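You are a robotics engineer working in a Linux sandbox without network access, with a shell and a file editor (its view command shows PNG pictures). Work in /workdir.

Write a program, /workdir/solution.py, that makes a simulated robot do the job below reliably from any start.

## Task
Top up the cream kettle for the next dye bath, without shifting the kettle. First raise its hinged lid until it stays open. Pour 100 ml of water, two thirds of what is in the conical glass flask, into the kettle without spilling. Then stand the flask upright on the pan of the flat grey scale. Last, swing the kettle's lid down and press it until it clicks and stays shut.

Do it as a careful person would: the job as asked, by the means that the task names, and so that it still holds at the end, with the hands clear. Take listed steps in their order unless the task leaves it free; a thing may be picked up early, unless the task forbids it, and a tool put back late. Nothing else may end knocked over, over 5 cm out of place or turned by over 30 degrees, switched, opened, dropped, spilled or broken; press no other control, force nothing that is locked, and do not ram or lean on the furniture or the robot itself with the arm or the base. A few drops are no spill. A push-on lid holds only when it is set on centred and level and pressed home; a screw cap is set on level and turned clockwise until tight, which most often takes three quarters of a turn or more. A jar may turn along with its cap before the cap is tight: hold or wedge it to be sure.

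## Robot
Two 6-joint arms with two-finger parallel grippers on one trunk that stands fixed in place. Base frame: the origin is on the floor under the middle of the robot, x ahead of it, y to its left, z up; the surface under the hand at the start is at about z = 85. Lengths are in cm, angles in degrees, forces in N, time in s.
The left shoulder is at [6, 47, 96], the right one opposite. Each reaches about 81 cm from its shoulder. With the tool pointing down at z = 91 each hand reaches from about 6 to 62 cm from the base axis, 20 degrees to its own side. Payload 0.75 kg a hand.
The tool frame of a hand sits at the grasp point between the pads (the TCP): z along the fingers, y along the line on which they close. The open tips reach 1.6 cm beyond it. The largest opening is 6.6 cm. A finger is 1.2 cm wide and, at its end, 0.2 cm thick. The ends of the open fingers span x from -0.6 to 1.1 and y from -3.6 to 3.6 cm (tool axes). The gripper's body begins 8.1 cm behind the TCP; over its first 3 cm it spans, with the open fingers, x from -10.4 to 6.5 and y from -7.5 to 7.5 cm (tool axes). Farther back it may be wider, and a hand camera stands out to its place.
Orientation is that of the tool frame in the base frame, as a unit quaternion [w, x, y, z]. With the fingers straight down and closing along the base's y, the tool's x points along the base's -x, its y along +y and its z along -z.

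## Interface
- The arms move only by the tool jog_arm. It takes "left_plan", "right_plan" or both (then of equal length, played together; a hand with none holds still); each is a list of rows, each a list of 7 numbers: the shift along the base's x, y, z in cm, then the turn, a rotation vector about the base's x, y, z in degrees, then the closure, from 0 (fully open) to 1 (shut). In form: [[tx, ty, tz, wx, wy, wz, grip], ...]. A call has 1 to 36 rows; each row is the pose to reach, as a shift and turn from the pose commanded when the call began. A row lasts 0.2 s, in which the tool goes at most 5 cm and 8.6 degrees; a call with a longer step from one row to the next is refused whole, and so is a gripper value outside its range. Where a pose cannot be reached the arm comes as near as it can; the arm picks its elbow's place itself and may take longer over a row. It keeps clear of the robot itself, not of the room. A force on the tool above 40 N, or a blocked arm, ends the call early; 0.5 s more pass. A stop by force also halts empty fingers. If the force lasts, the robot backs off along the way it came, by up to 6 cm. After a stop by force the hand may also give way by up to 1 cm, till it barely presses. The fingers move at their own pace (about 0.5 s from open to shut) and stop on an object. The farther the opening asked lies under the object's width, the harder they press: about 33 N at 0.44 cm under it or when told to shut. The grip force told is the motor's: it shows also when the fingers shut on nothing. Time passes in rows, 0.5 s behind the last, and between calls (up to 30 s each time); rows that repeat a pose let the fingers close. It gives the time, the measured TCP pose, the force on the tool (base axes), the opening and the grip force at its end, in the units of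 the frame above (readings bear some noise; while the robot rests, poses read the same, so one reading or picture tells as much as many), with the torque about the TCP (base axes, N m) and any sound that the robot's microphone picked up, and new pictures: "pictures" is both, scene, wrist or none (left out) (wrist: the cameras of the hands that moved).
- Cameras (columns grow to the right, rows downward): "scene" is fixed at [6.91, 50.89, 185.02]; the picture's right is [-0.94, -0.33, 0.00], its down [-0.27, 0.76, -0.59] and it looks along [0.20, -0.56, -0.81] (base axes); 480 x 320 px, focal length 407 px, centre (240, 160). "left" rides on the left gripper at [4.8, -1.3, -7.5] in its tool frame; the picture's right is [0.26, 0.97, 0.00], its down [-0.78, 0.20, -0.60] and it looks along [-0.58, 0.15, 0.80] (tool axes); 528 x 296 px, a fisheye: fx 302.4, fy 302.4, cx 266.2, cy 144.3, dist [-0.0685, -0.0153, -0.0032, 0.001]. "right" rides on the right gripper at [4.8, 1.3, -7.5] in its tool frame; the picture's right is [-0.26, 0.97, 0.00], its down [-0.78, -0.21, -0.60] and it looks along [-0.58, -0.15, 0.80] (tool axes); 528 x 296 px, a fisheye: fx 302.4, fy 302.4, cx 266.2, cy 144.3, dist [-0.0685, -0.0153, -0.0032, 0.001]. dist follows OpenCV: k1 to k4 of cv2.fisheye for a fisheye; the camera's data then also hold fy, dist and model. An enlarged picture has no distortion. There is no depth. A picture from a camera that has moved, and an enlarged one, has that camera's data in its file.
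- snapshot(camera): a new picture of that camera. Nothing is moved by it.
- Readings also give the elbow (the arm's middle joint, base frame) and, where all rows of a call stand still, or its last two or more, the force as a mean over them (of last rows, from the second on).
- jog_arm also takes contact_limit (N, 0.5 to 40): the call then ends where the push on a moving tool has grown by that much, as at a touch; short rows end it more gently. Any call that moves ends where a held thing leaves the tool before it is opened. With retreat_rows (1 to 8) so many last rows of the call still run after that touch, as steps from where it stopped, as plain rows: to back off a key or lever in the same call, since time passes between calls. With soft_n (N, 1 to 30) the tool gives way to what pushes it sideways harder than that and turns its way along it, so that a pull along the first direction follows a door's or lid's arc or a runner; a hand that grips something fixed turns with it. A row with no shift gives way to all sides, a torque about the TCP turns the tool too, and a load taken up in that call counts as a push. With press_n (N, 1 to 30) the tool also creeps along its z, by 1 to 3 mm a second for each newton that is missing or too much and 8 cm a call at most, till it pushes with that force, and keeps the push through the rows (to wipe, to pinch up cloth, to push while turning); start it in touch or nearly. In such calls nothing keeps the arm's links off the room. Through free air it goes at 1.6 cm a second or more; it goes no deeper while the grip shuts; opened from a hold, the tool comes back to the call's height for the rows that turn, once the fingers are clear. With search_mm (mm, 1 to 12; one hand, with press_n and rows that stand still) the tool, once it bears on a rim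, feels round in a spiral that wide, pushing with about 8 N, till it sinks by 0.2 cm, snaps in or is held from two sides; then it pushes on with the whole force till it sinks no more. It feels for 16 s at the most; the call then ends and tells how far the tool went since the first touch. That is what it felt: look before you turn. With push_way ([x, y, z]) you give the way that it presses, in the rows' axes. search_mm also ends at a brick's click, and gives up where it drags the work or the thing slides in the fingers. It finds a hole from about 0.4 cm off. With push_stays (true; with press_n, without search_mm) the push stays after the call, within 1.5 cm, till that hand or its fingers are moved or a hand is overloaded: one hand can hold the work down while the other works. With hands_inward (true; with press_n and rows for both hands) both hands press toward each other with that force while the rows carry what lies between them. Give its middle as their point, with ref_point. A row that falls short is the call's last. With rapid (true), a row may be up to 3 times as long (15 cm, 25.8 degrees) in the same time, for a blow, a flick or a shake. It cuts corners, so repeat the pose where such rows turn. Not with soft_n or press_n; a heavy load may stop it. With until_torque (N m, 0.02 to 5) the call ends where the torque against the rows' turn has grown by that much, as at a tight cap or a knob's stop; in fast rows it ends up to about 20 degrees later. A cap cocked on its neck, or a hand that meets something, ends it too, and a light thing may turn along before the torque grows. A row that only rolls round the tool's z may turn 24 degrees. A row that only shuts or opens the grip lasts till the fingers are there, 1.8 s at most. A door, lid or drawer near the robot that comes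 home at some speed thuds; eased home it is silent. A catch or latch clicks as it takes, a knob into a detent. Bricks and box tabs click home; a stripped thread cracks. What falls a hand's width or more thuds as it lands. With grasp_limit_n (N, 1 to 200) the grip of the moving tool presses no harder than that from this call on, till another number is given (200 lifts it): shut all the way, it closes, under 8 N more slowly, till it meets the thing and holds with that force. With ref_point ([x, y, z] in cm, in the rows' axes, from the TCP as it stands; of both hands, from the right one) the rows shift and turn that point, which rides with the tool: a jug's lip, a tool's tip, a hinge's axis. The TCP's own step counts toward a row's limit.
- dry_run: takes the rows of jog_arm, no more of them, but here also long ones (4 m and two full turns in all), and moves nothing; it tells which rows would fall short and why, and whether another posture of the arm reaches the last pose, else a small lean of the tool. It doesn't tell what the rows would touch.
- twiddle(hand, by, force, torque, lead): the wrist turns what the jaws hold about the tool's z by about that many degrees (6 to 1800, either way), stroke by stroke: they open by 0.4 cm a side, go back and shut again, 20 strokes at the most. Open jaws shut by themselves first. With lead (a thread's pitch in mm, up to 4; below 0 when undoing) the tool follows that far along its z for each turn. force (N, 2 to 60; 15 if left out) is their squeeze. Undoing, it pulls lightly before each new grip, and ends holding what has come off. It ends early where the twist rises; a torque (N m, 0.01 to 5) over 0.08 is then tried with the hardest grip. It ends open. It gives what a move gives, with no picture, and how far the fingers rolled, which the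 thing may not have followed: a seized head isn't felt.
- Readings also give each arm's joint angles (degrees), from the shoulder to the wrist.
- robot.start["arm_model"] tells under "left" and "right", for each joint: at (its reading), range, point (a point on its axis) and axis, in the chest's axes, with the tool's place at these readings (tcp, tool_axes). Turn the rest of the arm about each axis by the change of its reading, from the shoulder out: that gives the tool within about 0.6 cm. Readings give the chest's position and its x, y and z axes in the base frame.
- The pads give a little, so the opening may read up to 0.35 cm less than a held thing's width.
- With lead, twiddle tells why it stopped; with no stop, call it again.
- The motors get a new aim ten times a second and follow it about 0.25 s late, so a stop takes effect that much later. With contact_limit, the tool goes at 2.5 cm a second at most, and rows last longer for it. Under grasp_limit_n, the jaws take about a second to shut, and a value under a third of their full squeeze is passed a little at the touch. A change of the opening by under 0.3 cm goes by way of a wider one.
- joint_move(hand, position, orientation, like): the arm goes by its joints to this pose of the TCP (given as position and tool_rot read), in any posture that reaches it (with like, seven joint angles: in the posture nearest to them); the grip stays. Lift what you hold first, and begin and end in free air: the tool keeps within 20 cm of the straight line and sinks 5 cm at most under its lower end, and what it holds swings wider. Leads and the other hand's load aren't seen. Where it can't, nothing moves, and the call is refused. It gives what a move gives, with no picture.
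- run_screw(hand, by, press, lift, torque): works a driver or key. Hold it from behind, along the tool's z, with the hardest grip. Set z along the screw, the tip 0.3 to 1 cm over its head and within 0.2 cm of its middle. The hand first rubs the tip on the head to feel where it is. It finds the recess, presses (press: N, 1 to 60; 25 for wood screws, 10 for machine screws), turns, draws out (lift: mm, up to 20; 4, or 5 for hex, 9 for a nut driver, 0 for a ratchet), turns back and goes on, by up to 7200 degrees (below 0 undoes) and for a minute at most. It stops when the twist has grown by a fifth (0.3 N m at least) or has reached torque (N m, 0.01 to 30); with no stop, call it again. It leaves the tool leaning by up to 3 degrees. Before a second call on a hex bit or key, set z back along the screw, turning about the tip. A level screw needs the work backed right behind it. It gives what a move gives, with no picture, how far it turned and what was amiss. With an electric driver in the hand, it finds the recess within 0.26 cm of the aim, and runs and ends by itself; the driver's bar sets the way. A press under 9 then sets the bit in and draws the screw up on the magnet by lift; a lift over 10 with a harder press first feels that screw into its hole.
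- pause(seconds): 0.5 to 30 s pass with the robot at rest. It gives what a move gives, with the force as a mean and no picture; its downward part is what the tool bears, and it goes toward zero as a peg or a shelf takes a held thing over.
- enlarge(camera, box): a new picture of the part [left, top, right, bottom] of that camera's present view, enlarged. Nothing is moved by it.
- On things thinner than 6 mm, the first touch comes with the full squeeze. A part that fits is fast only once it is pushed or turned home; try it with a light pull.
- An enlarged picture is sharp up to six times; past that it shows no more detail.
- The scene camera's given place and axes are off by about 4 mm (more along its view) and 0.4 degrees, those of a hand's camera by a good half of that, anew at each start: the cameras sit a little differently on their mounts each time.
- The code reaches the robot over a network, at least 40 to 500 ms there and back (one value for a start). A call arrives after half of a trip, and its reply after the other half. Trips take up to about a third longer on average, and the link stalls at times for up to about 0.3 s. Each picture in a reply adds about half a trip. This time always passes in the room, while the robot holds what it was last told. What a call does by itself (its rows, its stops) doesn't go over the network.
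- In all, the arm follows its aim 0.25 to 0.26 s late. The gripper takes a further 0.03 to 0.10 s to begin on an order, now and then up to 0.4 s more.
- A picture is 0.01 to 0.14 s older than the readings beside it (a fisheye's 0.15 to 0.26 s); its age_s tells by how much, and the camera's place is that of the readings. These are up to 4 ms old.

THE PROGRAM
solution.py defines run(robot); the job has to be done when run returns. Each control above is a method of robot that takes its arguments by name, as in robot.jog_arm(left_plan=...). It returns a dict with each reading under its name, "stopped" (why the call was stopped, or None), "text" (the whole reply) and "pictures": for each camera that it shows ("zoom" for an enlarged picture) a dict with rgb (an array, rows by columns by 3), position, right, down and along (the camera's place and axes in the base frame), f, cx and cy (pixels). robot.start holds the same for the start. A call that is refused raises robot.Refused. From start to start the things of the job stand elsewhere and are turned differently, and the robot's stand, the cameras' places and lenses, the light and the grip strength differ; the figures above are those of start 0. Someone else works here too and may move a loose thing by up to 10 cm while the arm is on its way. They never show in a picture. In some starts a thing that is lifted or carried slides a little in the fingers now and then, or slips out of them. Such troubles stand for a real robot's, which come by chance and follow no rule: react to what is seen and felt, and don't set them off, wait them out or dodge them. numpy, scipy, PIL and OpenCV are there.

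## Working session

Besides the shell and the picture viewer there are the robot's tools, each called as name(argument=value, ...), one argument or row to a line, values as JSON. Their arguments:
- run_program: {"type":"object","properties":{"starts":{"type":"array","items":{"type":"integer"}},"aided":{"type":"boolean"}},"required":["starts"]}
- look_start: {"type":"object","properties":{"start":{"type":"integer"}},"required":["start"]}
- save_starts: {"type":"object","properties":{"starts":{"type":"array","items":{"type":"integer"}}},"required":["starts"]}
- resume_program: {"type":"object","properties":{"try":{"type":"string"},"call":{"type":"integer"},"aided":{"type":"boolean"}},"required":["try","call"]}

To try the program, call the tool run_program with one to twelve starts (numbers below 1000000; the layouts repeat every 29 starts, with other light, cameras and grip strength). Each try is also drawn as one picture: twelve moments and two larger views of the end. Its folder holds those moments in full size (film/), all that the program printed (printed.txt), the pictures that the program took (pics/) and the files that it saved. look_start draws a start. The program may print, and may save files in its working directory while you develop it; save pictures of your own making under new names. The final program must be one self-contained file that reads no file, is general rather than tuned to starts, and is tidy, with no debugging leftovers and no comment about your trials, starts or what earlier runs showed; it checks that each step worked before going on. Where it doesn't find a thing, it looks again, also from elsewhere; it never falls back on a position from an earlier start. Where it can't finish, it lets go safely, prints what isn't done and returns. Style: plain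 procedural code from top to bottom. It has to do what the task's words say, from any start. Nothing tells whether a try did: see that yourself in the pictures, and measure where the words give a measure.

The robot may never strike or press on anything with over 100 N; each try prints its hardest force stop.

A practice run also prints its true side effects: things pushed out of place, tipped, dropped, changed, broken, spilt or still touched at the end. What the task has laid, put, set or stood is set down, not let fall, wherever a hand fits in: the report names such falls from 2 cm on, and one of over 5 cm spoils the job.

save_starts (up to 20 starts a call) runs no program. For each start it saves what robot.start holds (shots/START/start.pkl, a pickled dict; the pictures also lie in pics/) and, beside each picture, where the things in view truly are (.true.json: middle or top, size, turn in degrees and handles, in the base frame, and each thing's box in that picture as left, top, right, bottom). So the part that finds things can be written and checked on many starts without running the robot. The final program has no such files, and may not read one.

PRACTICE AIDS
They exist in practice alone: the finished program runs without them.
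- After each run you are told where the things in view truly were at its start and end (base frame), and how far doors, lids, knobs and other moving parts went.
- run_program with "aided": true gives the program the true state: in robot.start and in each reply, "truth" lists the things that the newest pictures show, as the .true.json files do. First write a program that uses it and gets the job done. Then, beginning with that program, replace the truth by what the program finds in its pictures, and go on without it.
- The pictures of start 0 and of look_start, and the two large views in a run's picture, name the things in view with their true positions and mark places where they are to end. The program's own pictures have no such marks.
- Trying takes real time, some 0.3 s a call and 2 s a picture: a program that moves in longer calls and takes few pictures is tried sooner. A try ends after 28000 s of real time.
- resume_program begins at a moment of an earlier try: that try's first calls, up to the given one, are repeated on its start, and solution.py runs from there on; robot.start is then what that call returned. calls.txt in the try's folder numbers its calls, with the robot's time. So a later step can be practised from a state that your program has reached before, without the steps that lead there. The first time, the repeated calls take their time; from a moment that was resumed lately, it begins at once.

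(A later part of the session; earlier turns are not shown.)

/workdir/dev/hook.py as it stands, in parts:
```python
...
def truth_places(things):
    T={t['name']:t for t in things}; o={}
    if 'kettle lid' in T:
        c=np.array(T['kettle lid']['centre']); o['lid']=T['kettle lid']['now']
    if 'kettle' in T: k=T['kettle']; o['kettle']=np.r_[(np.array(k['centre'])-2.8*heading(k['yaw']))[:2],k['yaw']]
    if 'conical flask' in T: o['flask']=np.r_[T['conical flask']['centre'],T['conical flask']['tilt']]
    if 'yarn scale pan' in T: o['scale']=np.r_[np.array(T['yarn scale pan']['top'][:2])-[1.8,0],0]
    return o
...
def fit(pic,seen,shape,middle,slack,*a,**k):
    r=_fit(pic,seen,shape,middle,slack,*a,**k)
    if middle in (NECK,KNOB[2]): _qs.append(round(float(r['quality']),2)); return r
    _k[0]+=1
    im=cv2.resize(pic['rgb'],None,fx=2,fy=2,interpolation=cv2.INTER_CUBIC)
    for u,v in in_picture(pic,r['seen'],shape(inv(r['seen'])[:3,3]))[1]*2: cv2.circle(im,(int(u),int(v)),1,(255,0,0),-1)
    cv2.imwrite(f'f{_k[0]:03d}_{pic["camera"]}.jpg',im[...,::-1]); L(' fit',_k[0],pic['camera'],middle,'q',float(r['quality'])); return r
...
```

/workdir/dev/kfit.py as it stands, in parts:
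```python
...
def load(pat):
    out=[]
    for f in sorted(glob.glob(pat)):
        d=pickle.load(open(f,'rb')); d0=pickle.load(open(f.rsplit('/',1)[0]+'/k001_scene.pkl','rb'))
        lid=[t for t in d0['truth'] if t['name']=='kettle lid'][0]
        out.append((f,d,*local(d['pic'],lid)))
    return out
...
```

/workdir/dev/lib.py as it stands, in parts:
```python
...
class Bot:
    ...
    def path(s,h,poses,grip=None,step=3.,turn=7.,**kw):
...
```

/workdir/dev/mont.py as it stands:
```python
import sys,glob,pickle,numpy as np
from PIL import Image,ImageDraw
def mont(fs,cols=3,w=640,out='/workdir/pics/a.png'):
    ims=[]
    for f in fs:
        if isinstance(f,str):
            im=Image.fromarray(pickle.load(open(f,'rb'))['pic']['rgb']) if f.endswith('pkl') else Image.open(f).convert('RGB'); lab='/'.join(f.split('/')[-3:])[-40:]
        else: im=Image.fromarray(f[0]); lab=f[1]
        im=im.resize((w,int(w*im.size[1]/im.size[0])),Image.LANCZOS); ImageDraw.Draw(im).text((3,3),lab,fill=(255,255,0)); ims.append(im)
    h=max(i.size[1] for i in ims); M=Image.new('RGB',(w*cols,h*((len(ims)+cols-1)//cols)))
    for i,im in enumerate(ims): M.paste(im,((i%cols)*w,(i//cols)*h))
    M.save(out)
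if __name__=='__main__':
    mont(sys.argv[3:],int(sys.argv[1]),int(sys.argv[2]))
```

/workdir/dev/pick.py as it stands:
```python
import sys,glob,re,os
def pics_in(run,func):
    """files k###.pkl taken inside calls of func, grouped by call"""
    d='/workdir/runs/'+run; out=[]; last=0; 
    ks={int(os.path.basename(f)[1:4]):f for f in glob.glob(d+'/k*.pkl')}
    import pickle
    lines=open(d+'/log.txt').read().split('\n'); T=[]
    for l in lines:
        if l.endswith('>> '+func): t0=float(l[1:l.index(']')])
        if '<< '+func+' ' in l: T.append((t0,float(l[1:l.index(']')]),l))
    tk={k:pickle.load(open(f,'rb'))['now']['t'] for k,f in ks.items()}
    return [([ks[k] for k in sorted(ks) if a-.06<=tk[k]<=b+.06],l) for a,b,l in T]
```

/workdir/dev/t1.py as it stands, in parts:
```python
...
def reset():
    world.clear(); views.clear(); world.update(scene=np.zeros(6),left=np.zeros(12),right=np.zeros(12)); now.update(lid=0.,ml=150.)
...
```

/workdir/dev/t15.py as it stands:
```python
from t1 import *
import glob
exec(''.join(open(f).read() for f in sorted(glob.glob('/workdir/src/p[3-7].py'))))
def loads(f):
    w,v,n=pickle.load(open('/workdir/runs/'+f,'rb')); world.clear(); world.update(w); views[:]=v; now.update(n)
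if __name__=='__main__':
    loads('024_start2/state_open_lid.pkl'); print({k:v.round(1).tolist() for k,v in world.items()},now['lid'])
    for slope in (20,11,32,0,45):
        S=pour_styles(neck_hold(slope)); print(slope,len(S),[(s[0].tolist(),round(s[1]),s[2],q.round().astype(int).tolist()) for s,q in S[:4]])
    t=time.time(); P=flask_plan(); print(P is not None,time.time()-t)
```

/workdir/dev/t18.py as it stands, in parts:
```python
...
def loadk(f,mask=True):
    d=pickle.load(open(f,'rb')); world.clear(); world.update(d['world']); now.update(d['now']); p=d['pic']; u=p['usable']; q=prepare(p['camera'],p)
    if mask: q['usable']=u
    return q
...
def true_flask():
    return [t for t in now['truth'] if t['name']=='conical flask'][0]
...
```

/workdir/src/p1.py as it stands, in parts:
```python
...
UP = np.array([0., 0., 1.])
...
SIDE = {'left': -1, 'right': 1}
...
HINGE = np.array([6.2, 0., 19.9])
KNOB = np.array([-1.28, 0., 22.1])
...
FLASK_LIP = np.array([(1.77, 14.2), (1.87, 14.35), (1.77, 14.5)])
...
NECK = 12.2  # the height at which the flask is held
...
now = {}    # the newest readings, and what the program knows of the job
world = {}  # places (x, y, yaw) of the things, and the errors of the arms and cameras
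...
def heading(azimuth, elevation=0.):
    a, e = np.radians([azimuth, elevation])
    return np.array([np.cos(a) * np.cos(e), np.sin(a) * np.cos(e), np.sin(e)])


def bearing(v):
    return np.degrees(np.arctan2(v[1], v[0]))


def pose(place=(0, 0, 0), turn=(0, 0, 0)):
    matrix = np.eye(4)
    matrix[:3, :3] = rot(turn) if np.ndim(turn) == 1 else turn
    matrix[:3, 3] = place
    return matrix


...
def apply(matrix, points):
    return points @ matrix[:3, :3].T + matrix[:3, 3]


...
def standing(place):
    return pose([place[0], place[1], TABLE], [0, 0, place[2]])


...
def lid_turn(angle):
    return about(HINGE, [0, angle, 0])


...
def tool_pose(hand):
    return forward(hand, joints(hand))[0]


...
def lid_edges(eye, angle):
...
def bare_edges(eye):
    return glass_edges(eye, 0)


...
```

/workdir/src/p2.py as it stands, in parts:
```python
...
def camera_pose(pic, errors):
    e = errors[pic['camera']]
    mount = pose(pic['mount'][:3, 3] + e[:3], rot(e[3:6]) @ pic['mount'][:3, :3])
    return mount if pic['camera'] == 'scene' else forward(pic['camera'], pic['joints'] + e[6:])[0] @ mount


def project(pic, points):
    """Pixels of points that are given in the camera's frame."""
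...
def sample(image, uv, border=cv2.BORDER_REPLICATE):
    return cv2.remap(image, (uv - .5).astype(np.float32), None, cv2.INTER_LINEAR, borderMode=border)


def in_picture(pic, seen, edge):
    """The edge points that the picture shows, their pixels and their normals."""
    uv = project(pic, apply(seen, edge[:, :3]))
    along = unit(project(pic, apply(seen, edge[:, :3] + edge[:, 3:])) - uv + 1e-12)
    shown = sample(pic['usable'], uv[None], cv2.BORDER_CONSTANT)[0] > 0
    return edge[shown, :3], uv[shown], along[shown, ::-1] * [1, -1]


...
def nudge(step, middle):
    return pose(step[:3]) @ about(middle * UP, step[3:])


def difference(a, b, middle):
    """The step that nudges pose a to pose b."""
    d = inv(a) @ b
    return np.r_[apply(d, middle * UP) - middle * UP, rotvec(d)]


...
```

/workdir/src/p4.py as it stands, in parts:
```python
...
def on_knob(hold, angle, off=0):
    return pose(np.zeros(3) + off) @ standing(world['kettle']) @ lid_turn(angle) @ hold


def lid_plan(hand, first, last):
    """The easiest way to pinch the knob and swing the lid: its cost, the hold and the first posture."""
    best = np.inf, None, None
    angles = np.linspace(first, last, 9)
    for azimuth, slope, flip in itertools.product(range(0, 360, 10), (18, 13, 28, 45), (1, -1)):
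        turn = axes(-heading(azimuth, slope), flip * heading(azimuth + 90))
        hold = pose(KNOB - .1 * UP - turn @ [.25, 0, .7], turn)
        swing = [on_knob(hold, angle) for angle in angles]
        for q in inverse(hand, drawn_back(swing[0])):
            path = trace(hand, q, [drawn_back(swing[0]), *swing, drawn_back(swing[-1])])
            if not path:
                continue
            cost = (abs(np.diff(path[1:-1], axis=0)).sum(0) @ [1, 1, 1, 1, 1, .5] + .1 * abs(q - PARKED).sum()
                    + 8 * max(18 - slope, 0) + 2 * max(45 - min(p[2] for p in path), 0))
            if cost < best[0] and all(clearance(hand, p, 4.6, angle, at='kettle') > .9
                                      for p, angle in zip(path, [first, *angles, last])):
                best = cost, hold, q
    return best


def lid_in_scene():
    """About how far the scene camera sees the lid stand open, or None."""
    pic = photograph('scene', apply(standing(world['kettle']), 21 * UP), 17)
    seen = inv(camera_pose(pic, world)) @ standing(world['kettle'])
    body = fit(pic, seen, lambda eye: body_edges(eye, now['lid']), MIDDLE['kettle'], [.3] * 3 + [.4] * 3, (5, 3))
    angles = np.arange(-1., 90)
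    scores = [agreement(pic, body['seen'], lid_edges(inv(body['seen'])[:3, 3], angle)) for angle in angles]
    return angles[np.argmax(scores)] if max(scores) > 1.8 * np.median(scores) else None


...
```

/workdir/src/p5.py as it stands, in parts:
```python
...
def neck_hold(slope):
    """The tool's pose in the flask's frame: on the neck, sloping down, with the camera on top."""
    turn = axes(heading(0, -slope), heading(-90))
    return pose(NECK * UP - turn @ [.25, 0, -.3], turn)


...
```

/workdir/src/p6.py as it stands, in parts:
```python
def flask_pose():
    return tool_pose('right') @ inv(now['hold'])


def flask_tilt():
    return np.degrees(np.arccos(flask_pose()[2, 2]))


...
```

```bash
cd /workdir/dev && cat > t23.py <<'EOF'
from t18 import *
import os
def true_lid():
    T={t['name']:t for t in now['truth']}
    return T['kettle lid']['now'] if 'kettle lid' in T else None
def lid_fit(pic, angles, turn):
    camera, kettle = camera_pose(pic, world), standing(world['kettle'])
    fits = {a: fit(pic, inv(camera) @ kettle, lambda eye: lid_edges(eye, a), KNOB[2], [.2] * 3 + turn, (12, 8, 5, 3)) for a in angles}
    a = max(fits, key=lambda a: fits[a]['quality'])
    lid = camera @ fits[a]['seen'] @ lid_turn(a)
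    n = (inv(kettle) @ lid)[:3, 2]
    arm = apply(inv(kettle) @ lid, KNOB) - HINGE
    return a, fits[a]['quality'], np.degrees(np.arctan2(n[0], n[2])), bearing([-arm[0], arm[2]]) - bearing(abs(KNOB - HINGE)[::2])
if __name__=='__main__':
  for run in sorted(glob.glob('/workdir/runs/02[345]_start*')):
    out=[]
    for f in sorted(glob.glob(run+'/k*_left.pkl')+glob.glob(run+'/k*_right.pkl')):
        d=pickle.load(open(f,'rb'))
        T={t['name']:t for t in d['now'].get('truth',[])}
        if 'kettle lid' not in T or T['kettle lid']['now']<40 or d['now'].get('lid hand')!=d['pic']['camera'] or d['now'].get('hold') is not None: continue
        pic=loadk(f,True); h=pic['camera']
        if norm(tool_pose(h)[:3,3]-on_knob(pose(KNOB),80)[:3,3])>9: continue
        t=true_lid()
        a,q,o,p=lid_fit(pic,(70,74,78,82),[1,3,1])
        out.append(f"{os.path.basename(f)[1:6]} w{now[h+'_gripper_width']:.1f} T{t:.1f} q{q:.2f} o{o-t:+.1f} p{p-t:+.1f}")
    print(os.path.basename(run),' | '.join(out),flush=True)
EOF
time python3 t23.py
```

```text
023_start0 038_l w2.3 T79.5 q0.45 o-0.9 p-0.1 | 043_l w4.6 T82.0 q0.54 o-0.8 p-0.2 | 052_l w4.6 T82.0 q0.57 o-1.0 p-1.1 | 057_l w4.6 T82.0 q0.57 o-1.0 p-0.4
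023_start12 047_l w2.3 T78.8 q0.53 o+0.1 p+1.4 | 052_l w4.6 T82.0 q0.58 o+0.5 p+2.1 | 067_l w4.6 T82.0 q0.44 o-1.3 p-0.1 | 072_l w4.6 T82.0 q0.28 o+0.2 p-0.1
023_start13 041_l w2.3 T79.7 q0.31 o-1.3 p-0.8 | 046_l w4.6 T82.0 q0.59 o-1.2 p+0.3 | 061_l w4.6 T82.0 q0.51 o-1.3 p-0.1 | 067_l w4.6 T82.0 q0.39 o-0.6 p+0.8
023_start16 042_r w2.3 T79.0 q0.50 o+0.2 p+2.0 | 047_r w4.6 T82.0 q0.68 o+0.0 p+2.2 | 058_r w4.6 T82.0 q0.69 o-0.6 p-1.6 | 063_r w4.6 T82.0 q0.67 o+0.0 p+3.0 | 065_r w4.6 T82.0 q0.44 o+1.3 p+3.3 | 068_r w4.6 T82.0 q0.66 o+0.0 p+3.0
023_start2 040_r w2.3 T80.1 q0.50 o+0.1 p+0.5 | 045_r w4.6 T82.0 q0.68 o+0.5 p+0.5 | 056_r w4.6 T82.0 q0.69 o+0.2 p-0.7 | 059_r w4.6 T82.0 q0.66 o+0.3 p+1.1 | 061_r w4.6 T82.0 q0.62 o+0.2 p+1.1 | 066_r w4.6 T82.0 q0.66 o+0.3 p+1.2 | 071_r w4.6 T82.0 q0.67 o+0.2 p+1.1 | 076_r w4.6 T82.0 q0.63 o+0.3 p+1.2 | 081_r w4.6 T82.0 q0.64 o+0.4 p+1.2
023_start3 048_l w2.3 T76.0 q0.64 o-0.5 p-0.4 | 053_l w4.6 T76.2 q0.62 o-0.4 p-0.8 | 062_l w4.6 T76.2 q0.62 o-0.2 p-0.6 | 066_l w4.6 T76.2 q0.65 o-0.3 p-0.1
024_start0 041_l w2.3 T78.2 q0.53 o-0.6 p+0.3 | 046_l w4.6 T82.0 q0.54 o-0.6 p-0.4 | 129_l w4.6 T81.8 q0.56 o-0.9 p-1.0 | 130_l w4.6 T81.8 q0.57 o-1.1 p-1.3 | 132_l w4.6 T81.8 q0.58 o-0.8 p-1.9 | 134_l w4.6 T81.8 q0.56 o-1.0 p-1.0
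024_start1 044_l w2.3 T77.9 q0.37 o-1.4 p-1.1 | 049_l w4.6 T82.0 q0.59 o-0.3 p-0.5 | 158_l w4.6 T81.8 q0.40 o-0.5 p-0.1 | 159_l w4.6 T81.8 q0.40 o-0.5 p-0.1 | 161_l w4.6 T81.8 q0.46 o-0.5 p+0.9 | 163_l w4.6 T81.8 q0.40 o+0.1 p+0.9
024_start2 060_r w2.3 T76.6 q0.52 o+0.1 p+1.0 | 065_r w4.6 T82.0 q0.67 o+0.5 p+0.9
024_start3 050_l w2.3 T75.8 q0.59 o+0.1 p+0.7 | 055_l w4.6 T82.0 q0.58 o-0.2 p+0.3 | 161_l w4.6 T81.8 q0.59 o-0.1 p+0.4 | 162_l w4.6 T81.8 q0.60 o-0.1 p+0.4 | 164_l w4.6 T81.8 q0.67 o-0.2 p-0.2 | 169_l w4.6 T81.8 q0.65 o-0.3 p-0.0 | 174_l w4.6 T81.8 q0.66 o-0.3 p+0.3 | 179_l w4.6 T81.8 q0.66 o-0.2 p+0.0
024_start4 049_l w2.4 T75.0 q0.35 o-1.4 p-0.9 | 054_l w4.6 T82.0 q0.62 o+0.1 p+1.3 | 164_l w4.6 T81.8 q0.42 o+0.2 p+1.0 | 165_l w4.6 T81.8 q0.44 o+0.2 p+1.0 | 170_l w4.6 T81.8 q0.33 o-7.2 p-6.5 | 171_l w4.6 T81.8 q0.32 o+0.2 p+0.9 | 173_l w4.6 T81.8 q0.45 o-0.4 p+1.1 | 175_l w4.6 T81.8 q0.40 o-0.2 p+0.9
024_start5 042_l w2.3 T74.0 q0.42 o+0.7 p-0.0 | 047_l w4.6 T82.0 q0.62 o-0.3 p+0.2 | 131_l w4.6 T81.9 q0.46 o-0.3 p+0.6 | 132_l w4.6 T81.9 q0.45 o-0.2 p+0.6 | 135_l w4.6 T81.9 q0.47 o-0.9 p+1.0 | 137_l w4.6 T81.9 q0.43 o+0.5 p+0.9 | 142_l w4.6 T81.9 q0.46 o-0.2 p+0.5
025_start12 048_l w2.3 T74.7 q0.54 o+0.3 p+1.2 | 053_l w4.6 T82.0 q0.57 o+0.6 p+2.5 | 165_l w4.6 T81.8 q0.41 o-0.5 p+0.2 | 166_l w4.6 T81.8 q0.40 o-0.5 p+0.2 | 168_l w4.6 T81.8 q0.35 o-2.8 p-1.5 | 173_l w4.6 T81.8 q0.31 o-0.3 p-0.5 | 177_l w4.6 T81.8 q0.40 o-0.6 p-0.0 | 182_l w4.6 T81.8 q0.41 o-0.6 p-0.0 | 183_l w4.6 T81.8 q0.41 o-0.5 p+0.0 | 185_l w4.6 T81.8 q0.36 o-2.1 p-5.6 | 190_l w4.6 T81.8 q0.30 o-0.5 p-0.4 | 194_l w4.6 T81.8 q0.42 o-0.3 p+0.0 | 199_l w4.6 T81.8 q0.41 o-0.6 p+0.0 | 200_l w4.6 T81.8 q0.42 o-0.8 p+0.0 | 202_l w4.6 T81.8 q0.33 o-0.7 p-0.2 | 205_l w4.6 T81.8 q0.28 o-0.4 p-0.4 | 209_l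 w4.6 T81.8 q0.43 o-0.7 p+0.1 | 214_l w4.6 T81.8 q0.41 o-0.6 p+0.1 | 215_l w4.6 T81.8 q0.40 o-0.6 p+0.1 | 217_l w4.6 T81.8 q0.36 o-0.7 p-0.1 | 221_l w4.6 T81.8 q0.30 o-0.4 p-0.4 | 225_l w4.6 T81.8 q0.42 o-0.6 p+0.1 | 230_l w4.6 T81.8 q0.42 o-0.6 p+0.1 | 231_l w4.6 T81.8 q0.41 o-0.6 p+0.1 | 233_l w4.6 T81.8 q0.34 o-0.7 p+0.1 | 236_l w4.6 T81.8 q0.30 o-0.3 p-0.6 | 240_l w4.6 T81.8 q0.43 o-1.9 p+0.0
025_start13 047_l w2.3 T77.9 q0.40 o-3.0 p-2.9 | 052_l w4.6 T82.0 q0.61 o-1.7 p-2.0 | 163_l w4.6 T81.8 q0.55 o-1.5 p-2.5 | 164_l w4.6 T81.8 q0.54 o-1.7 p-2.4 | 166_l w4.6 T81.8 q0.46 o-0.8 p-1.8 | 168_l w4.6 T81.8 q0.38 o-1.9 p-2.2 | 172_l w4.6 T81.8 q0.36 o-1.3 p-1.6
025_start16 045_r w2.3 T76.7 q0.51 o-0.0 p+1.5 | 050_r w4.6 T82.0 q0.67 o-0.0 p+1.8 | 144_r w4.6 T81.8 q0.70 o+0.0 p+0.8 | 145_r w4.6 T81.8 q0.70 o+0.2 p+0.9 | 147_r w4.6 T81.8 q0.70 o-0.2 p+0.2 | 152_r w4.6 T81.8 q0.66 o-0.0 p+1.0 | 155_r w4.6 T81.8 q0.67 o+0.0 p+1.0 | 160_r w4.6 T81.8 q0.67 o+0.0 p+0.7
025_start17 044_l w2.3 T77.2 q0.00 o-7.2 p-7.2 | 049_l w4.6 T82.0 q0.62 o+0.3 p+2.5 | 167_l w4.6 T81.8 q0.62 o-0.2 p+2.5 | 168_l w4.6 T81.8 q0.63 o-0.4 p+2.3 | 170_l w4.6 T81.8 q0.63 o-0.2 p+1.1 | 172_l w4.6 T81.8 q0.59 o-0.6 p+1.8
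025_start19 046_l w2.3 T76.5 q0.42 o+0.1 p+0.4 | 051_l w4.6 T81.9 q0.57 o-0.3 p+0.2 | 141_l w4.6 T81.8 q0.46 o-2.6 p-1.8 | 142_l w4.6 T81.8 q0.47 o-2.6 p-1.8 | 146_l w4.6 T81.8 q0.34 o+2.4 p-0.2 | 151_l w4.6 T81.8 q0.24 o-0.4 p+0.1 | 156_l w4.6 T81.8 q0.33 o-0.6 p-0.6
025_start2 046_r w2.3 T72.8 q0.52 o+0.1 p+0.6 | 051_r w4.6 T82.0 q0.69 o+0.1 p+0.4 | 119_r w4.6 T81.8 q0.70 o+0.1 p-2.2 | 120_r w4.6 T81.8 q0.69 o+0.0 p-2.2 | 125_r w4.6 T81.8 q0.67 o+0.0 p-1.6 | 126_r w4.6 T81.8 q0.67 o+0.1 p-1.6 | 128_r w4.6 T81.8 q0.68 o-0.0 p-1.2 | 132_r w4.6 T81.8 q0.63 o-0.3 p-0.9 | 137_r w4.6 T81.8 q0.65 o-0.1 p-0.6 | 142_r w4.6 T81.8 q0.63 o-0.2 p-0.8
025_start6 045_l w2.3 T75.7 q0.38 o-2.1 p-3.0 | 050_l w4.6 T82.0 q0.67 o-0.2 p-0.7 | 154_l w4.6 T81.8 q0.48 o-0.8 p-0.9 | 155_l w4.6 T81.8 q0.49 o-1.0 p-1.0 | 157_l w4.6 T81.8 q0.48 o-0.7 p+0.6 | 159_l w4.6 T81.8 q0.40 o+0.3 p+0.3
025_start7 043_l w2.3 T75.2 q0.63 o+0.1 p+3.2 | 072_l w2.3 T70.5 q0.65 o+0.4 p+6.2 | 077_l w4.6 T74.2 q0.59 o+0.7 p+6.4
real	0m7.728s
user	0m7.205s
sys	0m0.466s
```

```bash
cd /workdir/dev && cat t13.py; cat t22.py; cat t17.py
```

```text
from t1 import *
import glob
exec(''.join(open(f).read() for f in sorted(glob.glob('/workdir/src/p[3-5].py'))))
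for s in range(29):
    reset(); world.update(truth_places(json.load(open(f'/workdir/shots/{s}/pics/000_scene.true.json'))['things']))
    out=[]
    for h in SIDE:
        c,hold,q=lid_plan(h,0,82)
        if hold is None: out.append(None); continue
        path=trace(h,q,[on_knob(hold,a) for a in np.linspace(0,82,9)])
        out.append((round(c),round(np.degrees(np.arcsin(-hold[2,2]))),round(bearing(-hold[:,2])),'elbow',int(min(p[2] for p in path)),int(max(p[2] for p in path))))
    print(s,world['kettle'].round(),out,flush=True)
from t18 import *
def held_edges(eye):
    brim = curve(rings([(1.76, 14.45)]), .08, True)
    lip=outline(rings(FLASK_LIP), eye, .1)
    return np.vstack([glass_edges(eye, 0), brim[facing(brim, eye)], lip[facing(lip,eye)]])
def chk(pic,hold,shape):
    seen = inv(camera_pose(pic, world)) @ tool_pose('right')@inv(hold)
    steps = itertools.product((0, -.4, .4), [0], (0, .4, -.4, -.8, -1.2), [0], [0], [0])
    fits = [fit(pic, seen @ nudge(step, NECK), shape, NECK, [.3, .1, .3, .3, 3, .01], (8, 5, 3)) for step in np.array(list(steps))]
    best = max(fits, key=lambda found: found['quality']* (1.1 if found is fits[0] else 1))
    return inv(nudge(difference(seen, best['seen'], NECK) * [1, 0, 1, 0, 1, 0], NECK)) @ hold,best['quality']
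files=pickle.load(open('/tmp/holds.pkl','rb')); E={}
for run,k,f in files[int(sys.argv[1])::2]:
    pic=loadk(f); slope=20 if np.degrees(np.arcsin(-now['hold'][2,2]))>15 else 11; nominal=neck_hold(slope)
    for name,shape in (('old',bare_edges),('new',held_edges)):
      for slip in ((0,0,0),(.2,.8,4)):
        h,q=chk(pic,inv(nudge(np.array([slip[0],0,slip[1],0,slip[2],0]),NECK))@nominal,shape)
        d=difference(inv(nominal),inv(h),NECK)[[0,2,4]]; E.setdefault((name,slip,flask_tilt()>30),[]).append([*d,q])
for k,v in E.items():
    v=np.array(v); print(k,len(v),'med',np.median(v,0).round(2),'sd',v.std(0).round(2),'bad',((abs(v[:,:2])>.55).any(1)|(abs(v[:,2])>3)).sum(),'minq',v[:,3].min().round(2))
from t15 import *
part,seed=int(sys.argv[1]),int(sys.argv[2]); moved=float(sys.argv[3]); L=list(map(int,sys.argv[4:])) or range(29)
def pp(q,hold):
    p=pour_plan([q],hold,False)
    return (p,'') if p else (pour_plan([q],hold,True),'w')
for s in list(L)[part::2]:
  for rep in range(3):
    rng=np.random.default_rng([s,rep,seed]); t=time.time()
    reset(); world.update(truth_places(json.load(open(f'/workdir/shots/{s}/pics/000_scene.true.json'))['things']))
    sh=np.r_[rng.normal(0,.6,2),0]
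    for k in ('kettle','flask','scale'): world[k]=world[k]+sh+rng.normal(0,[.2,.2,1])
    for h in SIDE: world[h][6:]=rng.normal(0,[1,1,1,2.5,1.5,1.5])
    for _ in range(100):
        f=world['flask']+heading(rng.uniform(0,360))*rng.uniform(moved/2,moved)
        if not moved or f[0]>22 and (abs(f-world['scale'])[:2]>[15.5,13]).any(): world['flask']=f; break
    out=[]; 
    if not moved:
        for a,b in ((0,82),(82,0)):
            if min(lid_plan(h,a,b)[0] for h in SIDE)==np.inf: out.append(f'FAIL lid {a}')
    now['lid']=82.; P=flask_plan()
    if not P: print(s,rep,out,'FAIL flask',world['flask'].round(1),flush=True); continue
    hold,q0,(style,q,way)=P; out.append(f'slope {np.degrees(np.arcsin(-hold[2,2])):.0f} h{style[0][2]}'); del world['flask']
    for k in range(2):
        hold=inv(nudge(np.array([rng.normal(0,.3),0,-abs(rng.normal(0,.5)),0,rng.normal(0,3),0]),NECK))@P[0]
        p,w=pp(q,hold)
        if not p: out.append(f'FAIL pour{k}'); break
        out.append(f'{w}h{p[0][0][2]}'); d=set_down_path(p[2][-1],hold); q=d[0][-1]
    if 'FAIL' in str(out) or rep==0: print(s,rep,*out,f'{time.time()-t:.0f}s',flush=True)
```

```bash
cd /workdir/dev && cat > t24.py <<'EOF'
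from t15 import *
src=open('/workdir/src/p4.py').read()
a=src.index('def lid_plan'); b=src.index('def lid_in_scene')
exec(src[a:b].replace('def lid_plan(hand, first, last)','def lp(hand, first, last, flips)').replace('(1, -1))','flips)'))
for s in list(range(29))[int(sys.argv[1])::2]:
    reset(); world.update(truth_places(json.load(open(f'/workdir/shots/{s}/pics/000_scene.true.json'))['things']))
    out=[]
    for fl in (1,-1):
      for h in SIDE:
        c,hold,q=lp(h,82,0,(fl,))
        if hold is None: out.append(f'{fl}{h[0]} None'); continue
        cam=apply(hold,np.array([4.8,1.3*SIDE[h],-7.5]))
        out.append(f'{fl}{h[0]} c{round(c)} s{round(np.degrees(np.arcsin(-hold[2,2])))} az{round(bearing(-hold[:,2]))} z{cam[2]-20:.1f}')
    print(s,world['kettle'].round(),' | '.join(out),flush=True)
EOF
(python3 t24.py 0 > /tmp/a0 & python3 t24.py 1 > /tmp/a1; wait); cat /tmp/a0 /tmp/a1 | sort -n
```

```text
0 [ 38.  15. 153.] 1l c156 s18 az-80 z8.9 | 1r c154 s18 az70 z8.9 | -1l c175 s18 az-80 z0.2 | -1r c152 s18 az60 z0.2
1 [35.  9. -7.] 1l c164 s18 az60 z8.9 | 1r c157 s18 az-70 z8.9 | -1l c156 s18 az70 z0.2 | -1r c150 s18 az-70 z0.2
2 [ 48.  14. -66.] 1l None | 1r c339 s13 az-80 z8.3 | -1l None | -1r c348 s13 az-80 z-0.6
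3 [38. 12. 72.] 1l c203 s18 az110 z8.9 | 1r None | -1l c214 s18 az110 z0.2 | -1r None
4 [30.  3. -1.] 1l c154 s18 az60 z8.9 | 1r c153 s18 az-60 z8.9 | -1l c148 s18 az60 z0.2 | -1r c147 s18 az-60 z0.2
5 [30. 10. 10.] 1l c154 s18 az70 z8.9 | 1r c221 s13 az-70 z8.3 | -1l c148 s18 az70 z0.2 | -1r c221 s13 az-70 z-0.6
6 [32.  6.  7.] 1l c153 s18 az60 z8.9 | 1r c180 s18 az-70 z8.9 | -1l c147 s18 az70 z0.2 | -1r c178 s18 az-70 z0.2
7 [39. 10. 72.] 1l c201 s18 az110 z8.9 | 1r None | -1l c230 s18 az120 z0.2 | -1r None
8 [ 38.  10. -24.] 1l None | 1r c149 s18 az-70 z8.9 | -1l None | -1r c145 s18 az-60 z0.2
9 [45. 10.  5.] 1l c169 s18 az60 z8.9 | 1r None | -1l c169 s18 az80 z0.2 | -1r None
10 [32. 17. 32.] 1l c159 s18 az70 z8.9 | 1r None | -1l c155 s18 az70 z0.2 | -1r None
11 [29.  5.  7.] 1l c154 s18 az70 z8.9 | 1r c159 s18 az-60 z8.9 | -1l c148 s18 az70 z0.2 | -1r c153 s18 az-60 z0.2
12 [ 32.  16. -74.] 1l c243 s13 az-100 z8.3 | 1r c251 s13 az-70 z8.3 | -1l c230 s13 az-100 z-0.6 | -1r c264 s13 az-70 z-0.6
13 [  38.   16. -137.] 1l c170 s18 az-70 z8.9 | 1r c313 s13 az60 z8.3 | -1l c167 s18 az-70 z0.2 | -1r None
14 [ 44.  16. 111.] 1l c175 s18 az90 z8.9 | 1r None | -1l c192 s18 az80 z0.2 | -1r None
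15 [ 42.  11. 124.] 1l c171 s18 az80 z8.9 | 1r None | -1l c190 s18 az80 z0.2 | -1r None
16 [ 36.  12. -66.] 1l None | 1r c244 s13 az-90 z8.3 | -1l None | -1r c252 s13 az-90 z-0.6
17 [  34.   15. -157.] 1l c195 s18 az-60 z8.9 | 1r c252 s13 az70 z8.3 | -1l c198 s18 az-60 z0.2 | -1r c262 s13 az70 z-0.6
18 [44.  8. 19.] 1l c151 s18 az60 z8.9 | 1r None | -1l c145 s18 az60 z0.2 | -1r None
19 [ 45.  10. -92.] 1l c177 s18 az-60 z8.9 | 1r c256 s13 az-60 z8.3 | -1l c169 s18 az-70 z0.2 | -1r c270 s13 az-60 z-0.6
20 [  38.   11. -125.] 1l c161 s18 az-70 z8.9 | 1r None | -1l c156 s18 az-70 z0.2 | -1r None
21 [  38.   15. -152.] 1l c189 s18 az-60 z8.9 | 1r c261 s13 az60 z8.3 | -1l c192 s18 az-60 z0.2 | -1r c274 s13 az60 z-0.6
22 [ 33.  11. 106.] 1l c164 s18 az90 z8.9 | 1r None | -1l c183 s18 az80 z0.2 | -1r None
23 [38.  3.  7.] 1l c154 s18 az60 z8.9 | 1r c224 s13 az-70 z8.3 | -1l c148 s18 az60 z0.2 | -1r c223 s13 az-70 z-0.6
24 [33. 12. 88.] 1l c182 s18 az90 z8.9 | 1r None | -1l c197 s18 az90 z0.2 | -1r None
25 [37. 14. -3.] 1l c162 s18 az70 z8.9 | 1r c259 s13 az-80 z8.3 | -1l c153 s18 az70 z0.2 | -1r None
26 [32.  6. 71.] 1l c210 s18 az100 z8.9 | 1r None | -1l c221 s18 az100 z0.2 | -1r None
27 [39. 13. 29.] 1l c153 s18 az70 z8.9 | 1r None | -1l c148 s18 az70 z0.2 | -1r None
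28 [34. 11. 21.] 1l c154 s18 az70 z8.9 | 1r None | -1l c149 s18 az70 z0.2 | -1r None
```

```bash
cd /workdir/dev && cat > t25.py <<'EOF'
from t18 import *
files=pickle.load(open('/tmp/holds.pkl','rb'))
ims=[]
for run,k,f in files[::9][:12]:
    pic=loadk(f); slope=20 if np.degrees(np.arcsin(-now['hold'][2,2]))>15 else 11
    seen = inv(camera_pose(pic, world)) @ tool_pose('right')@inv(neck_hold(slope))
    im=pic['rgb'].copy()
    for u,v in in_picture(pic,seen,bare_edges(inv(seen)[:3,3]))[1]: cv2.circle(im,(int(u),int(v)),1,(255,0,0),-1)
    ims.append((im,f'{run} {k} t{flask_tilt():.0f}'))
print(len(files)); mont(ims,3,528)
EOF
python3 t25.py
```

```text
97
```

View /workdir/pics/a.png

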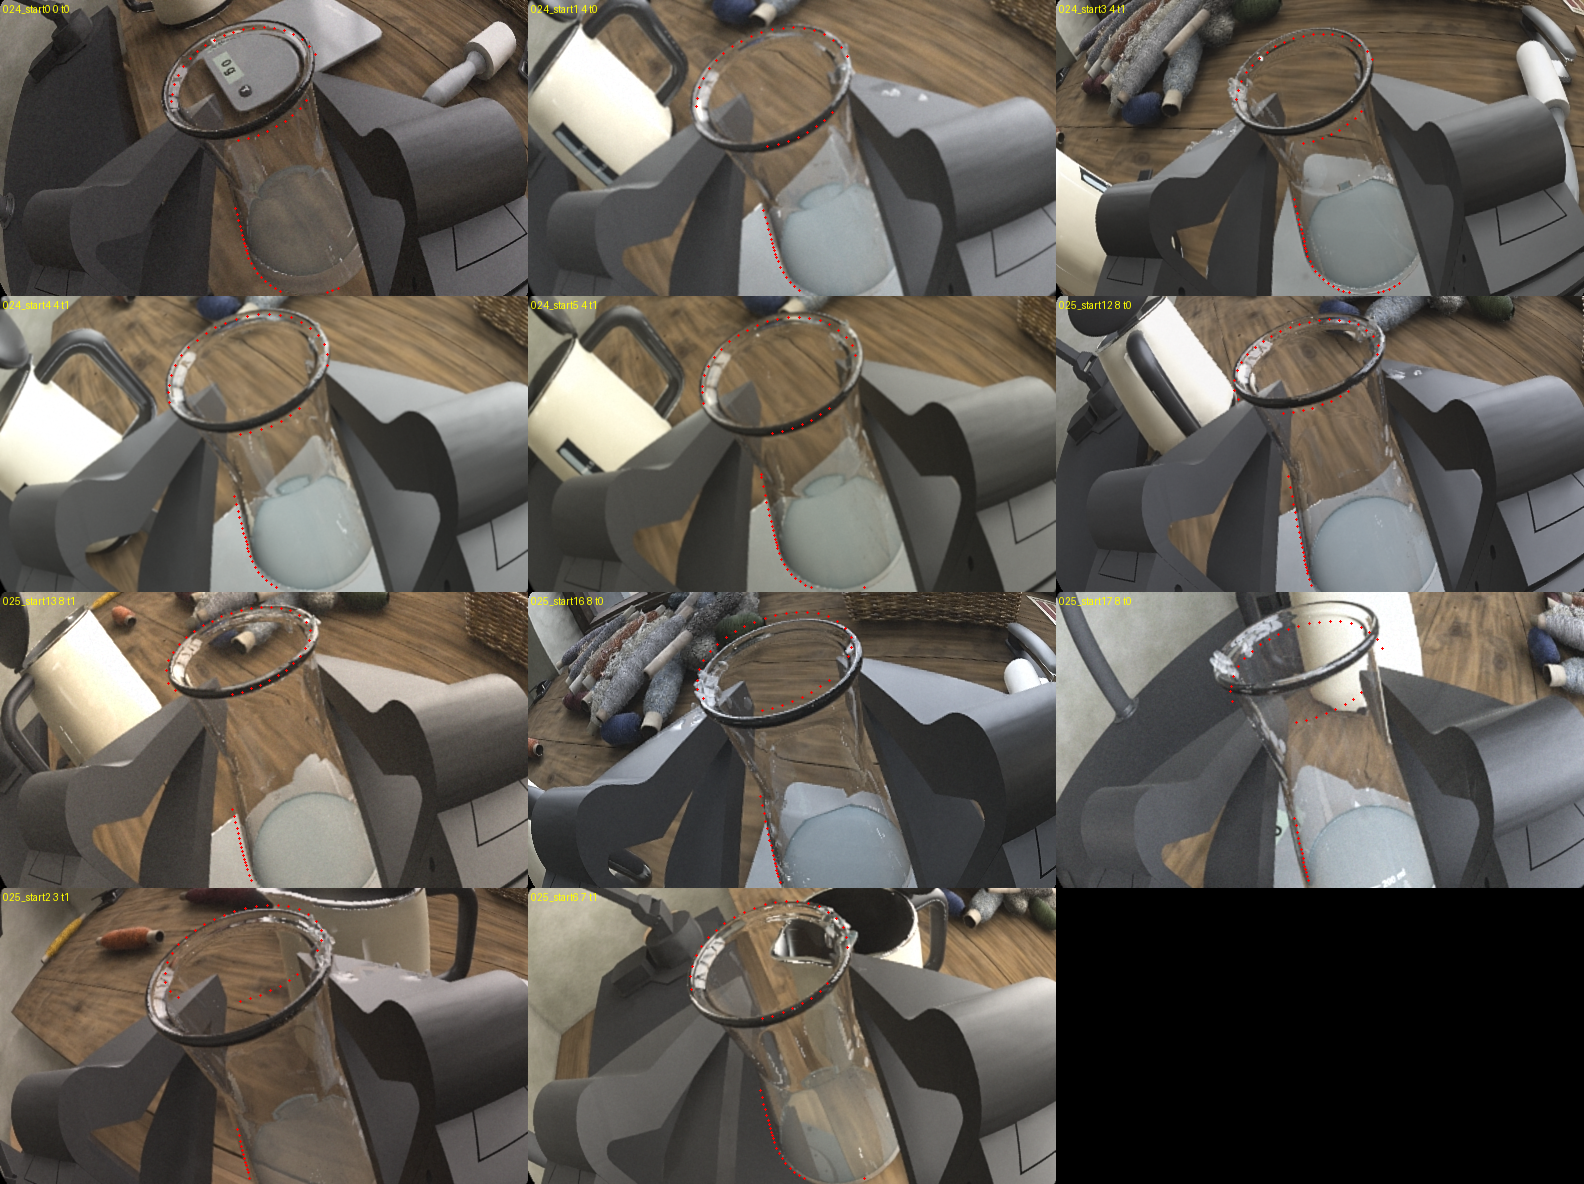

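```bash
cd /workdir/dev && cat > t26.py <<'EOF'
from t18 import *
def band(pic, seen, zs=np.arange(-.7,.7,.05)):
    near = np.array([heading(bearing(inv(seen)[:3, 3]) + a) for a in range(-50, 51, 2)]) * FLASK_LIP[1, 0]
    shade = sample(pic['layers'][..., 0], project(pic, apply(seen, near + (FLASK_LIP[1, 1] + zs[:, None, None]) * UP)))
    return np.median(shade,1)
files=pickle.load(open('/tmp/holds.pkl','rb'))
np.set_printoptions(linewidth=220)
for run,k,f in files[::6]:
    pic=loadk(f); seen = inv(camera_pose(pic, world)) @ flask_pose()
    r=fit(pic, seen, bare_edges, NECK, [.3, .1, .3, .3, 3, .01], (12, 8, 5, 3))
    b=band(pic,r['seen']); print(run,k,round(r['quality'],2),((b-np.median(b))*10).round().astype(int))
EOF
python3 t26.py
```

```text
024_start0 0 0.57 [ 1  1  1  1  1  1  1  1  1  0  0  0 -1 -4 -5 -6 -6 -5 -3  0  0  0 -1 -1 -2 -1  1  2]
024_start1 1 0.41 [ 0  0  0  0  0  0  0  0  0  0  0  0 -1 -2 -4 -4 -4 -4 -1  1  0  1  1  1  1  1  1  1]
024_start1 7 0.45 [ 0  0  0  0  0  0  0  0  0  0  0  0  0 -1 -4 -5 -5 -4 -3 -1  1  1  1  1  1  1  1  1]
024_start3 4 0.63 [ 0  0  0  0  0  0  0  0  0  0  1  1  0 -2 -5 -8 -8 -7 -6 -2  2  2  1  0  0  0  0  0]
024_start4 1 0.54 [ 0  0  0  0  0  0  0  0  0  0  0  0  0 -1 -4 -6 -6 -5 -5 -2  1  2  2  1  1  1  1  1]
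024_start4 7 0.51 [ 0  0  0  0  0 -1 -2 -5 -7 -7 -7 -7 -5 -3 -1  0  0  0  0  0  0  0  0  0  0  0  0  0]
024_start5 4 0.61 [ 0  0  0  0  0  0  0  0  0  0  0  0  0 -1 -5 -7 -7 -7 -6 -4 -1  1  1  1  1  1  1  1]
025_start12 5 0.52 [-1 -1  0 -1 -1 -1 -1 -1  0  1  1  1 -1 -4 -6 -6 -5  0  0  1  1  1  1  1  1  0  0  0]
025_start13 2 0.38 [  0   0   0   0   0   0   0   0   0   0   0   0  -2  -8 -10 -10  -7  -1   1   1   1   1   1   1   1   1   1   1]
025_start13 8 0.66 [ 0  0  0  0  0  0  0  1  0 -4 -9 -9 -7  0  2  1  1  0  0  1  0  0 -1 -1 -1 -1 -1 -2]
025_start16 5 0.59 [ 0 -1  0 -1 -1 -1  0  0  0  0  1  0  0 -2 -7 -7 -6 -5  2  2  3  3  3  3  4  3  3  4]
025_start17 2 0.56 [ 2  3  3  3  3  3  4  3  3  3  3  3  2 -1 -5 -7 -9 -8 -4 -1  0  0  0  0  0 -1  0  0]
025_start17 8 0.56 [ 0  0  0  0  0  0  0  0  1  0  0  0 -2 -6 -6 -3  2  0 -1  0  0  1  2  3  4  4  3  4]
025_start2 0 0.55 [ 0  0  0  0  0  0  0  0  0  0  1  0 -1 -6 -8 -7 -6 -1  3  1  1  1  2  2  1  2  3  2]
025_start6 1 0.53 [ 0  0  0  0  0  0  0  0  0  0  0  0  0 -1 -5 -6 -6 -6 -4 -1  1  1  1  1  1  1  1  1]
025_start6 7 0.48 [ 0  0  0  0  0  0 -1 -2 -6 -6 -6 -5 -4 -2  0  1  1  1  1  1  1  1  0  1  0  0  0  0]
025_start7 4 0.53 [ 0  0  0  0  0  0  0  0 -3 -8 -9 -8 -7 -6  0  4  1  1  0  0  0  0  0  0  0  0  0  0]
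```

```bash
cd /workdir/dev && cat > t27.py <<'EOF'
from t18 import *
def near_side(pic, seen, radii, heights):
    near = np.array([heading(bearing(inv(seen)[:3, 3]) + a) for a in range(-40, 41)])
    wall = near * radii[:, None, None] + heights[:, None, None] * UP
    return np.median(sample(pic['layers'][..., 0], project(pic, apply(seen, wall))), axis=1)
def chk(pic,hold,reaches,sl):
    seen = inv(camera_pose(pic, world)) @ tool_pose('right')@inv(hold)
    slides = np.arange(-2.5, 1.3, .05)
    shade = near_side(pic, seen, 0*slides+1.87, 14.42+slides)
    dip = np.minimum(shade[:-10], shade[10:]) - shade[5:-5]
    s=seen @ pose(slides[5:-5][dip.argmax()] * UP); q=0
    if reaches:
        found = fit(pic, s, bare_edges, NECK, sl, reaches); s=found['seen']; q=found['quality']
    return inv(nudge(difference(seen, s, NECK) * [1, 0, 1, 0, 1, 0], NECK)) @ hold,q,dip.max()
files=pickle.load(open('/tmp/holds.pkl','rb'))
for reaches,sl in ((None,None),((4,3,2.5),[.3,.1,.3,.3,1,.01]),((6,4,3),[.3,.1,.3,.3,1,.01]),((6,4,3),[.3,.1,.3,.3,3,.01])):
  for slip in ((0,0,0),(.0,1.2,0),(.3,.6,4)):
    E={}
    for run,k,f in files:
        pic=loadk(f)
        if k==0: nominal=now['hold']; h=nominal
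        h0=inv(nudge(np.array([slip[0],0,slip[1],0,slip[2],0]),NECK))@h
        h1,q,dip=chk(pic,h0,reaches,sl)
        if slip==(0,0,0): h=h1
        E.setdefault(run,[]).append([*difference(inv(nominal),inv(h1),NECK)[[0,2,4]],q,dip])
    A=np.vstack(list(E.values())); D=np.vstack([v-np.median(v,0) for v in map(np.array,E.values())])
    print(reaches,sl,slip,'med',np.median(A,0).round(2),'sd',A.std(0)[:3].round(2),'max',abs(A).max(0)[:3].round(2),'in-run max',abs(D).max(0)[:3].round(2),'min',A.min(0)[3:].round(2))
EOF
python3 t27.py
```

```text
None None (0, 0, 0) med [ 0.   -0.05  0.    0.    0.76] sd [0.   0.34 0.  ] max [0.   0.95 0.  ] in-run max [0.  0.7 0. ] min [0.   0.22]
None None (0.0, 1.2, 0) med [-0.   -0.05  0.    0.    0.76] sd [0.   0.34 0.  ] max [0.   0.95 0.  ] in-run max [0.  0.7 0. ] min [0.   0.22]
None None (0.3, 0.6, 4) med [ 0.22 -0.55  4.    0.    0.73] sd [0.02 0.34 0.  ] max [0.29 1.4  4.  ] in-run max [0.05 0.75 0.  ] min [0.   0.13]
(4, 3, 2.5) [0.3, 0.1, 0.3, 0.3, 1, 0.01] (0, 0, 0) med [-0.03  0.05 -0.02  0.51  0.76] sd [0.15 0.34 0.56] max [0.42 1.03 1.55] in-run max [0.25 0.8  0.98] min [0.22 0.28]
(4, 3, 2.5) [0.3, 0.1, 0.3, 0.3, 1, 0.01] (0.0, 1.2, 0) med [-0.01 -0.02 -0.06  0.51  0.76] sd [0.06 0.33 0.46] max [0.19 0.86 1.8 ] in-run max [0.16 0.71 1.5 ] min [0.22 0.22]
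(4, 3, 2.5) [0.3, 0.1, 0.3, 0.3, 1, 0.01] (0.3, 0.6, 4) med [ 0.24 -0.57  3.97  0.43  0.73] sd [0.1  0.32 0.57] max [0.55 1.43 5.56] in-run max [0.23 0.79 1.45] min [0.17 0.13]
(6, 4, 3) [0.3, 0.1, 0.3, 0.3, 1, 0.01] (0, 0, 0) med [-0.03  0.07 -0.15  0.51  0.76] sd [0.15 0.32 0.71] max [0.41 0.81 2.65] in-run max [0.27 0.75 1.93] min [0.21 0.3 ]
(6, 4, 3) [0.3, 0.1, 0.3, 0.3, 1, 0.01] (0.0, 1.2, 0) med [-0.02  0.   -0.1   0.51  0.76] sd [0.07 0.32 0.56] max [0.22 0.87 1.89] in-run max [0.18 0.75 1.58] min [0.21 0.22]
(6, 4, 3) [0.3, 0.1, 0.3, 0.3, 1, 0.01] (0.3, 0.6, 4) med [ 0.28 -0.59  3.75  0.44  0.73] sd [0.12 0.32 0.81] max [0.58 1.62 5.59] in-run max [0.27 0.83 1.27] min [0.18 0.13]
(6, 4, 3) [0.3, 0.1, 0.3, 0.3, 3, 0.01] (0, 0, 0) med [-0.    0.06 -0.13  0.51  0.76] sd [0.15 0.32 1.64] max [0.45 0.81 4.94] in-run max [0.29 0.74 3.34] min [0.18 0.24]
(6, 4, 3) [0.3, 0.1, 0.3, 0.3, 3, 0.01] (0.0, 1.2, 0) med [-0.01  0.   -0.13  0.51  0.76] sd [0.08 0.32 0.94] max [0.26 0.86 2.99] in-run max [0.22 0.74 3.05] min [0.27 0.22]
(6, 4, 3) [0.3, 0.1, 0.3, 0.3, 3, 0.01] (0.3, 0.6, 4) med [ 0.32 -0.58  3.37  0.45  0.73] sd [0.12 0.33 1.36] max [0.56 1.6  6.23] in-run max [0.3  0.77 2.49] min [0.15 0.13]
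```

```bash
cd /workdir/dev && sed -i 's/^for reaches,sl in/if __name__=="__main__":\n for reaches,sl in/' t27.py && cat > t28.py <<'EOF'
exec(open('t27.py').read().split('if __name__')[0])
E={}
for run,k,f in files:
    pic=loadk(f)
    if k==0: nominal=now['hold']
    h1,q,dip=chk(pic,nominal,None,None)
    tf=true_flask() if any(t['name']=='conical flask' for t in now['truth']) else None
    c=apply(tool_pose('right')@inv(nominal),7.25*UP)
    ax=(tool_pose('right')@inv(nominal))[:3,2]
    E.setdefault(run,[]).append(f"{difference(inv(nominal),inv(h1),NECK)[2]:+.2f}({(np.array(tf['centre'])-c)@ax:+.1f},w{now['right_gripper_width']:.2f})")
for r,v in E.items(): print(r,*v)
EOF
python3 t28.py
```

```text
024_start0 +0.20(+0.3,w3.20) +0.30(+0.3,w3.20) +0.25(+0.3,w3.20) +0.30(+0.4,w3.17) +0.25(+0.3,w3.17)
024_start1 -0.00(+0.3,w3.10) -0.00(+0.2,w3.10) -0.00(+0.1,w3.10) -0.20(+0.2,w3.10) -0.05(+0.2,w3.10) +0.10(+0.2,w3.10) +0.10(+0.2,w3.10) -0.00(+0.1,w3.10) -0.00(+0.2,w3.10)
024_start3 +0.35(+0.1,w3.15) +0.40(-0.1,w3.15) +0.55(+0.1,w3.15) +0.40(-0.1,w3.15) +0.35(+0.0,w3.15) +0.45(-0.2,w3.15) +0.55(+0.0,w3.15) +0.35(-0.1,w3.15) +0.45(+0.1,w3.15)
024_start4 +0.05(+0.1,w3.20) +0.05(+0.2,w3.20) +0.05(+0.0,w3.20) -0.05(+0.1,w3.20) +0.15(+0.1,w3.20) -0.10(+0.0,w3.20) +0.05(-0.0,w3.20) -0.10(+0.0,w3.20) +0.05(+0.1,w3.20)
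024_start5 -0.10(+0.2,w3.12) -0.05(+0.2,w3.12) -0.15(-0.3,w3.12) -0.20(+0.2,w3.10) -0.05(+0.4,w3.10)
025_start12 +0.15(+0.2,w3.16) +0.15(+0.2,w3.16) +0.15(+0.8,w3.16) -0.00(+0.1,w3.16) +0.15(+0.2,w3.16) +0.10(+0.2,w3.16) +0.20(+0.8,w3.16) +0.05(+0.2,w3.16) +0.05(+0.2,w3.16)
025_start13 -0.10(+0.0,w3.22) -0.00(+0.3,w3.22) -0.05(+0.5,w3.22) -0.10(+0.3,w3.22) -0.10(+0.1,w3.22) -0.05(+0.3,w3.22) -0.15(+0.5,w3.22) -0.10(+0.2,w3.22) -0.10(+0.1,w3.22)
025_start16 -0.40(+0.0,w3.23) -0.55(-0.0,w3.23) -0.70(-0.4,w3.23) -0.55(-0.0,w3.23) -0.55(-0.1,w3.23) -0.55(+0.0,w3.23) -0.70(-0.3,w3.21) -0.50(-0.1,w3.21) -0.55(-0.0,w3.21)
025_start17 -0.15(+0.1,w3.17) +0.10(+0.3,w3.17) +0.15(+0.3,w3.17) -0.10(+0.4,w3.10) +0.55(+0.8,w3.06) +0.65(+1.0,w3.06) +0.60(+1.0,w3.06) +0.75(+1.0,w3.06) +0.70(+0.9,w3.06)
025_start19 -0.25(-0.0,w3.10) -0.40(+0.3,w3.10) -0.15(+0.3,w3.10) -0.35(+0.4,w3.10) -0.30(+0.2,w3.10)
025_start2 -0.10(+0.1,w3.04) -0.80(+0.5,w2.94) -0.70(+0.3,w2.94) -0.95(+0.4,w2.93) -0.80(+0.2,w2.93)
025_start6 -0.10(+0.1,w3.17) -0.05(+0.2,w3.17) -0.05(-0.2,w3.17) -0.20(+0.1,w3.17) -0.05(+0.2,w3.17) -0.20(+0.0,w3.17) -0.05(-0.2,w3.17) -0.20(+0.1,w3.17) -0.10(+0.1,w3.17)
025_start7 -0.35(-0.0,w3.17) -0.05(+0.3,w3.17) -0.25(-0.2,w3.17) -0.25(+0.1,w3.15) -0.25(+0.1,w3.15)
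```

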